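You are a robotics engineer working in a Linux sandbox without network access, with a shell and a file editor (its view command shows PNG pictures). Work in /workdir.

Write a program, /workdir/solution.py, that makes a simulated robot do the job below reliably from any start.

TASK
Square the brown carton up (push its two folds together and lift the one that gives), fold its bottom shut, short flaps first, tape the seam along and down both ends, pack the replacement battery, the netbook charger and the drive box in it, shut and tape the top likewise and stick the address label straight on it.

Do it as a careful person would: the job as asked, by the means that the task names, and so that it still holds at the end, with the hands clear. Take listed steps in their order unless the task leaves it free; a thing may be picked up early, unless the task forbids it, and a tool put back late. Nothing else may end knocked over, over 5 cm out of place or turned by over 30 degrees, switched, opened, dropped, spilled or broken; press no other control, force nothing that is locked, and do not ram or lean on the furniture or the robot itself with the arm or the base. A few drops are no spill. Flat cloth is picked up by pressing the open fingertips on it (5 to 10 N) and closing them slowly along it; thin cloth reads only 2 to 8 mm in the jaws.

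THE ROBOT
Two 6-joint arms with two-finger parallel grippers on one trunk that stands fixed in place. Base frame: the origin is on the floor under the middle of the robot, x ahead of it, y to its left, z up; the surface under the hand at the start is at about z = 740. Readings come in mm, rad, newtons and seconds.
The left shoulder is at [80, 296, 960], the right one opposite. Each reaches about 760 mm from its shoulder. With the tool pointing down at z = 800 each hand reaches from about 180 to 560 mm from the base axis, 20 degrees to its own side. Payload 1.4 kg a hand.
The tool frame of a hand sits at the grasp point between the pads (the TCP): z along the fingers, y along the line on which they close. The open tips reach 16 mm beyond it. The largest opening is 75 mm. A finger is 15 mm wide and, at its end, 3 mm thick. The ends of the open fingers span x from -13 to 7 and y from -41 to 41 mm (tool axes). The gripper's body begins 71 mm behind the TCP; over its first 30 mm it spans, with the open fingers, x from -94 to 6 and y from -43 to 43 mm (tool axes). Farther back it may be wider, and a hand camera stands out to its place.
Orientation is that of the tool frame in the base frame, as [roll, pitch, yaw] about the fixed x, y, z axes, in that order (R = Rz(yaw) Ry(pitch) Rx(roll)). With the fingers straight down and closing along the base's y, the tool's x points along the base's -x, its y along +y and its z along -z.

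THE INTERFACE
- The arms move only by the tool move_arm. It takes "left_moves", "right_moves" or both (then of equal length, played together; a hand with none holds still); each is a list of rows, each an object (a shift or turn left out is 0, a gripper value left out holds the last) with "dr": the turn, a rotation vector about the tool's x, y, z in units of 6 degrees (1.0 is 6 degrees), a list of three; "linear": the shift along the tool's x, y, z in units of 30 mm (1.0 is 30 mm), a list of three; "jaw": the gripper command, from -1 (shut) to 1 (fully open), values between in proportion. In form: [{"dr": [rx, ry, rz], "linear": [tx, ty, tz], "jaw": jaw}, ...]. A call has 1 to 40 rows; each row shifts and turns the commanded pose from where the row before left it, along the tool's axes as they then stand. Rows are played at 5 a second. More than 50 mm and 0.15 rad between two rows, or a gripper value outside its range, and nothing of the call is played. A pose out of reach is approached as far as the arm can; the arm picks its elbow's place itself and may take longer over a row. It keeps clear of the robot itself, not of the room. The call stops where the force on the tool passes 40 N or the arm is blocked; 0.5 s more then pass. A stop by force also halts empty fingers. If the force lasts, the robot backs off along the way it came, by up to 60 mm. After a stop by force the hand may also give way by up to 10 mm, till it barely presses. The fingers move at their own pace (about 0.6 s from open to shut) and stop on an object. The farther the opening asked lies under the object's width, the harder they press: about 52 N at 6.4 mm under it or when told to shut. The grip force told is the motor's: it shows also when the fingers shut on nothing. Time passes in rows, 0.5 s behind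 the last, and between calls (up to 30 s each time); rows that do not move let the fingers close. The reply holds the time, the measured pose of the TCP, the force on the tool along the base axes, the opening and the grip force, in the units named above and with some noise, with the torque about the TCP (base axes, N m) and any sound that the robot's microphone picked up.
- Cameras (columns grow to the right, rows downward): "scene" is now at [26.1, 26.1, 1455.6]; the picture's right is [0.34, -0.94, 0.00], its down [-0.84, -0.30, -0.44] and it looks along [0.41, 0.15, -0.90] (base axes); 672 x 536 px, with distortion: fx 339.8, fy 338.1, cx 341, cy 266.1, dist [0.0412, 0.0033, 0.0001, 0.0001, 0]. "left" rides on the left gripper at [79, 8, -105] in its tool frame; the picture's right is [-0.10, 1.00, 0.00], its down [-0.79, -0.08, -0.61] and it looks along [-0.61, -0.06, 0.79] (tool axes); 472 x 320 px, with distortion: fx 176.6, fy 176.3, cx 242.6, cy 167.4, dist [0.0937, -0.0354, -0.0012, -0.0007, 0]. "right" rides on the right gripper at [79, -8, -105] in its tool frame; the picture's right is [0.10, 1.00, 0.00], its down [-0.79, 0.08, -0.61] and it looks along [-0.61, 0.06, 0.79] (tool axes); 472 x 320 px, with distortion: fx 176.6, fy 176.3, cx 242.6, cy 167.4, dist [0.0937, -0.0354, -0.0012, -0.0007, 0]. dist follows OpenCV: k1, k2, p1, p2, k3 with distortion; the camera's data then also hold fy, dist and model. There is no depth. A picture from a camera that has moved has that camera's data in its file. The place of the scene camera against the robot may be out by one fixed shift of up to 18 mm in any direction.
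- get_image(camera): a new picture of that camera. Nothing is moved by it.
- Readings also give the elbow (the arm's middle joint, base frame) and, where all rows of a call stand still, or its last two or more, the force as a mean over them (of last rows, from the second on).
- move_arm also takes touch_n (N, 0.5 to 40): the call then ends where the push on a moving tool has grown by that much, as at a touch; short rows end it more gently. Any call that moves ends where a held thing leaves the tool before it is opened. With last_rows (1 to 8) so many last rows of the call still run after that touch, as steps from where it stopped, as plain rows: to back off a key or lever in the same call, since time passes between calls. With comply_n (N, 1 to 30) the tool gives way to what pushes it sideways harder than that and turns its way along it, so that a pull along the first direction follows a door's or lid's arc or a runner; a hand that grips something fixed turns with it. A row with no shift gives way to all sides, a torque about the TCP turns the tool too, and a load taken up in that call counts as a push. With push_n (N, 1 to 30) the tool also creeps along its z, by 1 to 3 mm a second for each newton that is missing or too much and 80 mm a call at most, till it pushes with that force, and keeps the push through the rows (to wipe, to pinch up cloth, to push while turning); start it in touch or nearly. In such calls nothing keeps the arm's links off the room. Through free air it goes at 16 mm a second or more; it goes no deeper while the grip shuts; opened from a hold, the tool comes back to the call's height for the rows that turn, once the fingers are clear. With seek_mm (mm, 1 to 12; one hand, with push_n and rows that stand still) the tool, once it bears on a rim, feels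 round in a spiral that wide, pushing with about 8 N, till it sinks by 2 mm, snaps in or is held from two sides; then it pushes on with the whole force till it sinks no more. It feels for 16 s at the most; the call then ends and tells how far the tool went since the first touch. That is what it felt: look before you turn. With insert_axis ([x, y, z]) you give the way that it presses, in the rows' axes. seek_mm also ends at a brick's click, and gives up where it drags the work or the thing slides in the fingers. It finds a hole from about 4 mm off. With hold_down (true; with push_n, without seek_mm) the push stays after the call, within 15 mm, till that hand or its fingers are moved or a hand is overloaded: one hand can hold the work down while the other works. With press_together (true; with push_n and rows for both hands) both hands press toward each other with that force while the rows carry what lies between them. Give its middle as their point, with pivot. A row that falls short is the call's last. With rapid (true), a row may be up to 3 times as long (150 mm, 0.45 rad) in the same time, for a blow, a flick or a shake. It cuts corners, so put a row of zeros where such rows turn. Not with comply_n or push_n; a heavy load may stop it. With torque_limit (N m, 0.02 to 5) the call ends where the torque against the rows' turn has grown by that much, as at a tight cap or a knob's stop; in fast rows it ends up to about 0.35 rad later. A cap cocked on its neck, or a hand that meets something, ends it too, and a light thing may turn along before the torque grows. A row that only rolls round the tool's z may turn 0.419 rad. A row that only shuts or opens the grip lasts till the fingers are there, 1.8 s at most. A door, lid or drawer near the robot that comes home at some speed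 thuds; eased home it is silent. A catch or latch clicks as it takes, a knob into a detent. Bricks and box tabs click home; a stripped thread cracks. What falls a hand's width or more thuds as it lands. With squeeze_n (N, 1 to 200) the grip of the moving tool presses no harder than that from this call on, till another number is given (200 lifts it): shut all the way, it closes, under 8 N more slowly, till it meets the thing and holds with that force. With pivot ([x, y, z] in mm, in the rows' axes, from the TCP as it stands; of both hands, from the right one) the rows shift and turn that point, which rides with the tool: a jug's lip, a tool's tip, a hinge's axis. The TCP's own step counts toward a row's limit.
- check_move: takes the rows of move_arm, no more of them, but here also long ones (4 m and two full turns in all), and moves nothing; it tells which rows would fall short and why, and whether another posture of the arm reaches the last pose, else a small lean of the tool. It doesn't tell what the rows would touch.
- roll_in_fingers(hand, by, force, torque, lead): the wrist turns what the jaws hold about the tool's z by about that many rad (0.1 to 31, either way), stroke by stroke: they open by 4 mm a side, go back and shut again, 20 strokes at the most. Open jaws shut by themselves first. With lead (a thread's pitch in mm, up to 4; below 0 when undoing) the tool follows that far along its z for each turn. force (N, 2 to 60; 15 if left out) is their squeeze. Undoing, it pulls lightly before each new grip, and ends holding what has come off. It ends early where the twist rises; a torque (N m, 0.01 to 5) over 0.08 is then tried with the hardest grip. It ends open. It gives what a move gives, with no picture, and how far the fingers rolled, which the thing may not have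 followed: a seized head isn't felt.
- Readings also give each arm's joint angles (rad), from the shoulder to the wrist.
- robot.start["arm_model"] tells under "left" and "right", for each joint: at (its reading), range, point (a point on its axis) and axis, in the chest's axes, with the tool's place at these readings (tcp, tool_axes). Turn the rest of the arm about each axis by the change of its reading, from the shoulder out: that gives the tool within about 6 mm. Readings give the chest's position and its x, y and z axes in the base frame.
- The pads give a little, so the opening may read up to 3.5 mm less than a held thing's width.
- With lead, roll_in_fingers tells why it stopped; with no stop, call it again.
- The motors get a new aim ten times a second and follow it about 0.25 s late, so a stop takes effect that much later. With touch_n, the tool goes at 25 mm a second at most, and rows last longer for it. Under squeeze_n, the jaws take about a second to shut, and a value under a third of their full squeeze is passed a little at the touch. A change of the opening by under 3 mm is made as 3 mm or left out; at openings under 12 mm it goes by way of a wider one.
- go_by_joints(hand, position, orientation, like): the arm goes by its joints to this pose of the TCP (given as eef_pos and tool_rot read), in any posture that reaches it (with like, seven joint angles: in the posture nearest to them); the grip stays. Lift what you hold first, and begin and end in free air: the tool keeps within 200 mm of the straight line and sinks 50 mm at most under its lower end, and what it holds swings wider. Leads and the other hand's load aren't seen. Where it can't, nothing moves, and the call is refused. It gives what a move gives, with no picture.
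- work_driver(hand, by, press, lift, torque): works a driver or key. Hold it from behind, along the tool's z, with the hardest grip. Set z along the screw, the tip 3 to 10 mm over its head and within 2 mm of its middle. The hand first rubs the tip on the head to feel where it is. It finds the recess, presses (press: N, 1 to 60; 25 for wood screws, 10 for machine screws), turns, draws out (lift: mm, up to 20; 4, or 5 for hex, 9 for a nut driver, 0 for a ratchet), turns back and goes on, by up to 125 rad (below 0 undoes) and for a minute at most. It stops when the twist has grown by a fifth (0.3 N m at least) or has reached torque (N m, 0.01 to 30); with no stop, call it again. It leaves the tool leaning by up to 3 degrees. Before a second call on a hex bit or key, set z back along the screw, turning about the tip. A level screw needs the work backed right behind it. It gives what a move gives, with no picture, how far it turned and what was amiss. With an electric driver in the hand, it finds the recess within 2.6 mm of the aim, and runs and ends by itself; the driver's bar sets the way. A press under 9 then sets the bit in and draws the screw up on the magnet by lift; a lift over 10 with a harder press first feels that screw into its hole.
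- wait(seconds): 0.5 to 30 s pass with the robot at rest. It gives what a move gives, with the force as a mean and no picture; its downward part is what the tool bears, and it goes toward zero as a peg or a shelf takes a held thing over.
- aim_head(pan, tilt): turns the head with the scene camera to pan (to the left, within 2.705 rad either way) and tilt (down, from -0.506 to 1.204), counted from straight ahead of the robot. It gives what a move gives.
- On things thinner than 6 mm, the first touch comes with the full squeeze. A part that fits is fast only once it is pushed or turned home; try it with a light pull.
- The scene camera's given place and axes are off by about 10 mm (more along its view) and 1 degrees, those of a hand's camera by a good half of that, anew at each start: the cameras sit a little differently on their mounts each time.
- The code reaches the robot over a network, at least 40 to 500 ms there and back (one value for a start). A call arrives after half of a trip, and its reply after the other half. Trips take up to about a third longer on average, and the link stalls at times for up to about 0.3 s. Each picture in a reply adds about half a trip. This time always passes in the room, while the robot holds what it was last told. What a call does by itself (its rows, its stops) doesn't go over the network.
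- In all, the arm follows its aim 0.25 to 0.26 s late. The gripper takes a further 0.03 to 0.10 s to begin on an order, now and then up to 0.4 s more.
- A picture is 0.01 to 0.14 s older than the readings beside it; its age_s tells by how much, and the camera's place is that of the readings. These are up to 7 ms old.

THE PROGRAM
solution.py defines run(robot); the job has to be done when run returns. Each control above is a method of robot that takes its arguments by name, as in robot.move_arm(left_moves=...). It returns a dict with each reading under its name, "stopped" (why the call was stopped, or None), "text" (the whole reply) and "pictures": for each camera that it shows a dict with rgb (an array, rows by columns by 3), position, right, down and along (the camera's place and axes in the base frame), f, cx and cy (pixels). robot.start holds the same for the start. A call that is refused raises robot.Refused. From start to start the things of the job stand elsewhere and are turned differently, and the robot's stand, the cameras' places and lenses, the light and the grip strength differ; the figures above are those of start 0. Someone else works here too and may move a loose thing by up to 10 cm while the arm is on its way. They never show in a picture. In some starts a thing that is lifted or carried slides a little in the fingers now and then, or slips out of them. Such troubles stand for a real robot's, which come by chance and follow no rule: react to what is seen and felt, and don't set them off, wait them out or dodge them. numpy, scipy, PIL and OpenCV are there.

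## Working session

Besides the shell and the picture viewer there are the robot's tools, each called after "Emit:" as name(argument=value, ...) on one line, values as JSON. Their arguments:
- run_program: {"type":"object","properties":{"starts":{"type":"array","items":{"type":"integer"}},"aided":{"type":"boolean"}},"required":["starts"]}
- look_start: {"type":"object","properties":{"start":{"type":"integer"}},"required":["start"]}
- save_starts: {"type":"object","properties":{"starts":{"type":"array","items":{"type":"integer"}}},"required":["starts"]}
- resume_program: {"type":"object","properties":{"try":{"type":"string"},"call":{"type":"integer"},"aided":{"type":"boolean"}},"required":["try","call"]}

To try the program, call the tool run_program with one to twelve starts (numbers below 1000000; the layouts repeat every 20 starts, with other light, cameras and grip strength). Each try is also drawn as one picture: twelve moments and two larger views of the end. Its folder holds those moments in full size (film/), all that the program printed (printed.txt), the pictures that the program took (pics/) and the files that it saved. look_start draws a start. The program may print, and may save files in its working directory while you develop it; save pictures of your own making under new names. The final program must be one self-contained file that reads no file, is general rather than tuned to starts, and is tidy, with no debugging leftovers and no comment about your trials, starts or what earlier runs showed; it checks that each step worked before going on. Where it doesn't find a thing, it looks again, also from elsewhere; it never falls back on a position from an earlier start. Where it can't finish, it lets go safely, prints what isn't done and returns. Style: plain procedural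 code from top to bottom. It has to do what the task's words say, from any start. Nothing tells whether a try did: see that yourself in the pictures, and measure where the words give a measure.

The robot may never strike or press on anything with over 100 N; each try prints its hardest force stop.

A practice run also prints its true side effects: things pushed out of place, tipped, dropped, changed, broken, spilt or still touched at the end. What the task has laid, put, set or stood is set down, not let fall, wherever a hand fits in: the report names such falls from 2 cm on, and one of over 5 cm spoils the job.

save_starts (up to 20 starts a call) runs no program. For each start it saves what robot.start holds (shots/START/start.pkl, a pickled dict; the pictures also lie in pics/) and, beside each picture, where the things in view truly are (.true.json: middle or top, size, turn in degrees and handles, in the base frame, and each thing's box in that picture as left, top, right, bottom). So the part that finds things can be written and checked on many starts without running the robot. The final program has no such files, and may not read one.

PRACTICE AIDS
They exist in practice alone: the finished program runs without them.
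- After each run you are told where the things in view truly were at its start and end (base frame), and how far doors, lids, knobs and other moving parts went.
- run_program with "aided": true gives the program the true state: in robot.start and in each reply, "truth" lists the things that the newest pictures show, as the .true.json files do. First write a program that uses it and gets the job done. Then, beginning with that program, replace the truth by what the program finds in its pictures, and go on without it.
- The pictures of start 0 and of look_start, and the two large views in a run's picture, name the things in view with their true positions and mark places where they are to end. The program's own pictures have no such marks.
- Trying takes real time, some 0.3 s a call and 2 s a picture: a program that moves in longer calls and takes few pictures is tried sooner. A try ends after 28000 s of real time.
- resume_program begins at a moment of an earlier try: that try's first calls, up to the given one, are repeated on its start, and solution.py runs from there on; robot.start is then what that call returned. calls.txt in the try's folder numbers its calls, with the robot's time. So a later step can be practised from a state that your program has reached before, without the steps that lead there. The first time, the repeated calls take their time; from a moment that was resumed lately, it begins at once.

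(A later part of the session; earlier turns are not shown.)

```bash
cd /workdir && ls && wc -l src/*.py && cat parts.txt && cat exp/f8.py
```

```text
cal0.py
cal1.py
cal2.py
dev.py
dry.py
exp
last.sh
lay.py
layouts.py
mk.sh
montage.py
off.py
parts.txt
pics
rect.py
runs
scan1.py
scan10.py
scan2.py
scan3.py
scan4.py
scan5.py
scan6.py
scan7.py
scan8.py
scan9.py
shots
show.sh
solution.py
src
src_old
src_old2
start0
t1.py
t10.py
t11.py
t12.py
t13.py
t14.py
t15.py
t16.py
t17.py
t18.py
t19.py
t2.py
t20.py
t21.py
t22.py
t23.py
t3.py
t4.py
t5.py
t6.py
t7.py
t8.py
t9.py
tmp
vo.py
    10 src/cam0.py
    52 src/debug.py
    89 src/edge0.py
   236 src/fold.py
   275 src/handle.py
   114 src/kin.py
   209 src/motion.py
    81 src/motion0.py
   135 src/pack.py
   142 src/room.py
   235 src/square.py
   144 src/survey.py
   166 src/tape.py
   110 src/things.py
    96 src/tip.py
   222 src/vision.py
  2316 total
kin motion things room vision survey handle square fold tape tip pack
def run(robot):
    L,R,_=restore(robot,'060_start33/ck_l'); DBG.aid=True
    drag(packing_place()); pack(); locate('carton'); cshow('packed',True); checkpoint('m')
    assert fold_short_flaps(); locate('carton'); cshow('short',True); checkpoint('n')
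    assert fold_long_flaps(); locate('carton'); cshow('long',True); checkpoint('o')
    tape(); cshow('taped',True); checkpoint('p')
```

```bash
cd /workdir && cat src/pack.py src/motion.py
```

```text
# ---------------------------------------------------------------- packing
# All three items lie on the carton's floor, where the short flaps can be folded down over them.

SLOTS = {"battery": vec(0, 32), "charger": vec(58, -13), "drive box": vec(-50, -18)}
FLOOR = 7.5


def within(frame, pose):
    return frame[0] + apply(frame[1], pose[0]), frame[1] @ pose[1]


def picked(poses, k):
    return poses[0][k], poses[1][k]


def laying(name, slot):
    """Ways to lay an item in a slot of the carton, leaning away from the wall: the grips, the item's poses, the hand's clearance and their costs."""
    half = MODELS[name][0][2]
    grips = item_grips(name, range(-30, 31, 6), range(-21, 22, 7) if name == "battery" else range(-27, 28, 9))
    k, about_turn, lean = grid_of(range(len(grips[0])), (0, 180), (15,) if name == "battery" else range(0, 26, 5)).astype(int).T
    grips = picked(grips, k)
    laid = np.r_[slot, FLOOR] + Z * half[1] * np.sin(np.radians(lean))[:, None], turn(X, lean * np.sign(slot[1])) @ turn(Z, about_turn)
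    balls = balls_at(within(laid, grips), hand_balls(2 * half[1] + 8)[SHANK])
    gap = ((vec(110, 70) - np.abs(balls[..., :2])).min(-1) - balls[..., 3] + 7 * (SHANK < 12)).min(1)
    cost = np.abs(grips[0][:, 0] + 8 * grips[1][:, 0, 2]) / 20 + lean / 20
    keep = gap > 4
    return picked(grips, keep), picked(laid, keep), gap[keep], cost[keep]


def entering(arm, state, name, laid, grip):
    """The hand high over the carton, where it leans to its shoulder to reach, then inside it over the slot, then at the slot."""
    outward = unit((state[..., :3] - vec(80, 296 if arm.side == "left" else -296, 0)) * vec(1, 1, 0))
    origin, axes = placed(state, (laid[0] * vec(0.5, 0.5, 0), laid[1]))
    axes = turn(np.cross(outward, Z), 18.0) @ axes
    over = origin + Z * (182 + np.abs(axes[..., 2, :]) @ (MODELS[name][0][2] * vec(1, 1, 0)))[..., None], axes
    inside = laid[0] * vec(1, 0.7, 1) + Z * 60, laid[1]
    return [within(pose, grip) for pose in (over, placed(state, inside), placed(state, laid))]


def packing_score(arm, states, name, way):
    """How well each way does for each state of the carton. The wrist too must pass between the flaps."""
    grips, laid, gap, cost = way
    poses = entering(arm, states[:, None], name, laid, grips)
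    ease = np.min([ease_of(arm, pose, (), NOBODY, 60, ITEMS + ("carton",)) for pose in poses], axis=0)
    wrist = body(arm, joints_for(arm, *poses[-1])[0], holds=())[..., 20:24, :]
    origin, axes = frame_of(states[:, None])
    wrist[..., :3] = (wrist[..., :3] - origin[..., None, :]) @ axes
    inside = (vec(110, 70) - np.abs(wrist[..., :2])).min(-1)
    wrist_gap = (corner_gap(inside, wrist[..., 2] - 164) - wrist[..., 3]).min(-1) + 6
    return np.minimum(np.minimum(ease + 4, 14), np.minimum(gap, wrist_gap)) - cost


def packing_plan(states):
    """For each state of the carton, how well the left hand can pack it, and how the slots are then mirrored."""
    mirrors = grid_of((1, -1), (1, -1))
    scores = np.array([np.min([packing_score(bot.arms["left"], states, name, laying(name, slot * mirror)).max(1) for name, slot in SLOTS.items()], axis=0)
                       for mirror in mirrors])
    return scores.max(0), mirrors[scores.argmax(0)]


def packing_place():
    """Where the upright carton can be packed and its short flaps folded."""
    states = grid_of(range(320, 401, 20), range(0, 121, 20), np.arange(30, 83, 7.5))
    footprint = balls_of([part(Z * 40, (113, 73, 40), CARD)])
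    clear, in_way = room_for(states, footprint)
    ease = np.min([3 * packing_plan(states + shift)[0] for shift in (vec(0, 5, -3), vec(5, -5, 3))] + [
        folding_ease(states, 94), clear - 15, on_table(placed_balls(states, footprint)).min(1)], axis=0)
    return states[np.argmax(np.minimum(ease, 15) - 2 * in_way - apart(states, facing(states, bot.work)) / 40)]


def snug(arm, pose, way):
    """Push the battery that the hand has just laid against the wall, with shut fingers that swing about the wrist."""
    end, swing = (pose[0] - way * 7, pose[1]), turn(np.cross(Z, way), 9.5)
    wrist = end[0] + end[1] @ vec(-44, 0, -167)
    start = wrist + swing @ (end[0] - wrist), swing @ end[1]
    go(arm, *raised(start, 32), step=6)
    set_jaw(arm, 0)
    go(arm, *start, step=6)
    settle(arm)
    press(arm, line(start, end, 3) + [end] * 2, way * 2)
    press(arm, line(end, raised(start, 20), 5), np.zeros(3))


def pack_item(name, slot):
    """Put an item in its slot. Tells whether it is there."""
    carton, way = things["carton"], laying(name, slot)
    scores = {side: packing_score(arm, carton.state[None, :3], name, way)[0] for side, arm in bot.arms.items()}
    reachable = {side: scores[side] + np.minimum(grip_ease(arm, name, things[name].state[None], way[0])[0] - 6, 0) * 2 for side, arm in bot.arms.items()}
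    arm = bot.arms[max(SIDES, key=lambda side: reachable[side].max())]
    print('pack',name,slot,arm.side,[v.max().round() for v in (*scores.values(),*reachable.values())])
    enough = min(max(score.max() for score in scores.values()) - 1.5, 6)
    if reachable[arm.side].max() < enough:
        arm = bot.arms["left" if scores["left"].max() > enough else "right"]
        move_item(name, [swept(carton.state, carton.state, (130, 110, 30))], (arm, picked(way[0], scores[arm.side] > enough)))
        return False
    grip, laid = (picked(poses, reachable[arm.side].argmax()) for poses in way[:2])
    park(other(arm))
    if not take_item(arm, name, grip):
        return False
    go(arm, *raised(arm.goal, 45), step=10)
    locate("carton")
    reach(arm, entering(arm, carton.state[:3], name, laid, grip)[0])
    grip = grip_seen(arm, name, grip, (arm.side,))
    above, inside, end = entering(arm, carton.state[:3], name, laid, grip)
    go(arm, *above, step=8)
    go(arm, *inside, step=9)
    settle(arm)
    axes = frame_of(carton.state)[1]
    for _ in range(3):
        go(arm, *raised(end, 26), step=6)
        settle(arm)
        go(arm, *raised(end, 2), step=6, learn=False)
        brief(arm)
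        if lag(arm) < 9:
            break
        end = end[0] + 4 * axes[:, :2] @ np.sign(slot), end[1]
    set_down(arm, end, 2 * MODELS[name][0][2][1] + 11)
    go(arm, *backed(end, 28), step=5, learn=False)
    if name == "battery":
        snug(arm, end, axes[:, 1] * np.sign(slot[1]))
    go(arm, *inside, step=8)
    go(arm, *above, step=12)
    snap(arm.side,'laid_'+name[:3]); cshow('out'); t=DBG.T[NAMES[name]]; o,F=frame_of(carton.state); print('   true in carton',(t['centre']-o)@F,t['yaw'],t.get('tilt'))
    return True


def pack():
    carton = things["carton"]
    if packing_plan(carton.state[None, :3])[0][0] < 4:
        drag(packing_place())
    mirror = packing_plan(carton.state[None, :3])[1][0]
    for name, slot in SLOTS.items():
        if name in things and not any(pack_item(name, slot * mirror) for _ in range(5)):
            raise Trouble("the %s could not be packed" % name)

# ---------------------------------------------------------------- moving the soft arms

STICTION = np.radians([0.35, 1.15, 0.95, 1.2, 0.95, 0.9])    # how far a joint's aim must lead it
LAG = vec(0, 0, 0, 1.1, 1.1, 1.1)                            # the wrist trails by this many rows
STIFFNESS = vec(80, 80, 80, 10, 10, 10)                      # N m / rad
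FLEX = np.radians([0, 0.03, 0, 0.8, 0.8, 0.8])               # rad / N m, not seen by the readings

TIP = vec(0, 0, 16)                                          # between the fingertips, in the tool's axes

bot = SimpleNamespace(robot=None, reply=None, arms={}, scene_cal=np.zeros(6), table=None)


class Trouble(Exception):
    """A step of the job did not work."""


def call(name, **args):
    reply = getattr(bot.robot, name)(**args)
    take_readings(reply)
    return reply


def take_readings(reply):
    if "left_eef_pos" not in reply:
        return
    bot.reply = reply
    for arm in bot.arms.values():
        p = np.array(reply[arm.side + "_eef_pos"])
        R = Rot.from_euler("xyz", reply[arm.side + "_tool_rot"]).as_matrix()
        told = np.array(reply[arm.side + "_joint angles"])[[0, 1, 3, 4, 5, 6]]
        solved = inverse(arm.side, p, R)[0]
        arm.q = (told + solved) / 2 if np.abs(told - solved).max() < 0.006 else told
        arm.width = reply[arm.side + "_gripper_width"]
        arm.force = np.array(reply[arm.side + "_ft_force"])


def connect(robot):
    bot.robot = robot
    bot.arms = {side: SimpleNamespace(side=side, bias=np.zeros(6), drive=np.zeros(6), cal=np.zeros(15),
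                                      load=None, holds=(), push=np.zeros(3), point=TIP, jaw=75.0) for side in SIDES}
    take_readings(robot.start)
    for arm in bot.arms.values():
        arm.aim = forward(arm.side, arm.q)[:2]
        arm.goal = pose_of(arm)
    return bot.arms["left"], bot.arms["right"]


def joint_torques(arm, q, force, at):
    """Torques that a force at a tool point puts on the joints."""
    p, R, pts, axes = forward(arm.side, q)
    return (np.cross((p + R @ at)[..., None, :] - pts, force) * axes).sum(-1) / 1000


def outer_torques(arm, q, push):
    """Torques on the joints from what the hand carries and from what it pushes on."""
    torques = joint_torques(arm, q, -push, arm.point) if push.any() else np.zeros(6)
    return torques + joint_torques(arm, q, -Z * arm.load[0], arm.load[1]) if arm.load else torques


def flex(arm, q, push=None):
    own_weight = joint_torques(arm, q, -Z * 9.0, vec(-38, 0, -110))
    return FLEX * (own_weight + outer_torques(arm, q, arm.push if push is None else push))


def true_pose(side, q, cal):
    p, R = forward(side, q + cal[:6])[:2]
    return p + cal[6:9], R


def pose_of(arm):
    """Where the hand truly is."""
    return true_pose(arm.side, arm.q + flex(arm, arm.q), arm.cal)


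def joints_for(arm, p, R, push=None):
    """The readings at which the hand truly has this pose, and their distance from the limits."""
    q, margin = inverse(arm.side, p - arm.cal[6:9], R)
    q = q - arm.cal[:6] - flex(arm, q, push)
    return q, np.minimum(np.where(margin > 0, margin + 0.1, margin), np.minimum(q - JOINT_LO, JOINT_HI - q).min(-1))


def extra_aim(arm, q, push):
    """How far the aim must lie off the joints to bear the load and to push with a force."""
    return -outer_torques(arm, q, push) / STIFFNESS


def aims_for(arm, path, push):
    """Aim poses, one for each pose of the path, that make up for friction, lag and load."""
    pushes = [arm.push + (push - arm.push) * min(1, (i + 1) / min(4, len(path))) for i in range(len(path))]
    qs = np.array([joints_for(arm, p, R, force)[0] for (p, R), force in zip(path, pushes)])
    drive, last, aims = arm.drive.copy(), arm.q, []
    speed = np.diff(np.vstack([qs[:1], qs, qs[-1:]]), axis=0)
    for i, q in enumerate(qs):
        moving = np.abs(q - last) > 0.0017
        drive = np.where(moving, np.clip(drive + np.sign(q - last), -1, 1), drive)
        drive = np.where(~moving & (np.abs(drive) < 1) & (drive != arm.drive), np.sign(drive - arm.drive), drive)
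        last = np.where(moving, q, last)
        q = q + arm.bias + drive * STICTION + LAG * (speed[i] + speed[i + 1]) / 2 + extra_aim(arm, q, pushes[i])
        q = np.clip(q, JOINT_LO + 0.012, JOINT_HI - 0.012)
        q[2] = max(q[2], 0.36)
        aims.append((forward(arm.side, q)[:2], drive))
    return aims


def row_count(a, b):
    return int(max(1, np.ceil(np.linalg.norm(b[0] - a[0]) / 48), np.ceil(np.linalg.norm(rotvec(a[1].T @ b[1])) / 0.145)))


def blend(a, b, u):
    return a[0] + (b[0] - a[0]) * u, a[1] @ Rot.from_rotvec(rotvec(a[1].T @ b[1]) * u).as_matrix()


def row_between(a, b, jaw):
    return {"linear": (a[1].T @ (b[0] - a[0]) / 30).tolist(),
            "dr": (np.degrees(rotvec(a[1].T @ b[1])) / 6).tolist(), "jaw": float(np.clip(jaw / 37.5 - 1, -1, 1))}


def follow(*moves, learn=True, rest=1, ramp=None, **options):
    """Move hands along paths of true poses, a pose a row. Each move is (arm, path) or (arm, path, push)."""
    n = max(len(m[1]) for m in moves) + rest
    arms = [m[0] for m in moves]
    before = [arm.q for arm in arms]
    plans = []
    for arm, path, *push in moves:
        push = np.array(push[0], float) if push else arm.push
        plans.append(aims_for(arm, list(path) + [path[-1]] * (n - len(path)), push))
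        arm.goal, arm.push = path[-1], push
    steps = [[(arm.aim, arm.drive) for arm in arms]]
    for i in range(n):
        last = steps[-1]
        parts = max(row_count(a[0], plan[i][0]) for a, plan in zip(last, plans))
        for k in range(1, parts + 1):
            steps.append([(blend(a[0], plan[i][0], k / parts), plan[i][1]) for a, plan in zip(last, plans)])
    stopped = None
    for first in range(0, len(steps) - 1, 40):
        part = steps[first:first + 41]
        jaws = [[arm.jaw if ramp is None else np.interp(first + i, [-1, len(steps) - 2 - rest], [ramp, arm.jaw])
                 for i in range(40)] for arm in arms]
        rows = {arm.side + "_moves": [row_between(a[k][0], b[k][0], jaw) for a, b, jaw in zip(part, part[1:], jaws[k])]
                for k, arm in enumerate(arms)}
        reply = call("move_arm", **rows, **options)
        for k, arm in enumerate(arms):
            arm.aim, arm.drive = part[-1][k]
        stopped = reply["stopped"] or next((reply[key] for key in reply if "out of reach" in key), None)
        if stopped:
            for arm in arms:
                arm.aim, arm.drive = forward(arm.side, arm.q)[:2], np.zeros(6)
                arm.goal, arm.bias, arm.push = pose_of(arm), np.zeros(6), np.zeros(3)
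            return stopped
    if learn:
        for arm, q0 in zip(arms, before):
            lead = inverse(arm.side, *arm.aim)[0] - arm.q - extra_aim(arm, arm.q, arm.push)
            slid = (arm.q - q0) * arm.drive > 0.002
            arm.bias = np.where(slid, lead - arm.drive * STICTION, np.clip(arm.bias, lead - STICTION, lead + STICTION))
            arm.bias = np.where(~slid & ((joints_for(arm, *arm.goal)[0] - arm.q) * arm.drive > 0.002),
                                lead - arm.drive * STICTION, arm.bias)
    return None


def eased(n):
    u = np.arange(1, n + 1) / n
    return u * u * (3 - 2 * u) * 0.6 + u * 0.4


def line(a, b, step=20.0):
    """Poses from a to b, about step mm (or step / 300 rad) apart."""
    size = max(np.linalg.norm(b[0] - a[0]), 300 * np.linalg.norm(rotvec(a[1].T @ b[1])))
    return [blend(a, b, u) for u in eased(int(np.ceil(size / step)) + 1)]


def swing(arm, a, b, step=0.07):
    """Poses from a to b with the joints turning evenly."""
    qa, qb = (inverse(arm.side, p - arm.cal[6:9], R)[0] for p, R in (a, b))
    size = max(np.abs(qb - qa).max(), np.linalg.norm(b[0] - a[0]) / 350)
    poses = [forward(arm.side, qa + (qb - qa) * u)[:2] for u in eased(int(np.ceil(size / step)) + 1)]
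    return [(p + arm.cal[6:9], R) for p, R in poses]


def miss(arm):
    p, R = pose_of(arm)
    return np.linalg.norm(p - arm.goal[0]) + 60 * np.linalg.norm(rotvec(R.T @ arm.goal[1]))


def settle(*arms, within=2.0):
    """Correct free hands until they are at their goals."""
    for _ in range(4):
        off = [arm for arm in arms if miss(arm) > within]
        if not off:
            break
        follow(*[(arm, [arm.goal]) for arm in off], rest=2)


def go(arm, p, R=None, step=20.0, push=None, **options):
    path = line(arm.goal, (np.array(p, float), arm.goal[1] if R is None else R), step)
    return follow((arm, path) if push is None else (arm, path, push), **options)


def set_jaw(arm, width, **options):
    arm.jaw = width
    return call("move_arm", **{arm.side + "_moves": [row_between(arm.aim, arm.aim, width)] * 2}, **options)


def felt(arm):
    """The force with which the hand pushes at its working point, from how far its joints lag their aims."""
    lead = inverse(arm.side, *arm.aim)[0] - arm.q - arm.bias - extra_aim(arm, arm.q, np.zeros(3))
    lead = lead - arm.drive * STICTION
    per_newton = np.column_stack([joint_torques(arm, arm.q, e, arm.point) for e in np.eye(3)]) / STIFFNESS[:, None]
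    return np.linalg.lstsq(per_newton, lead, rcond=None)[0]
```

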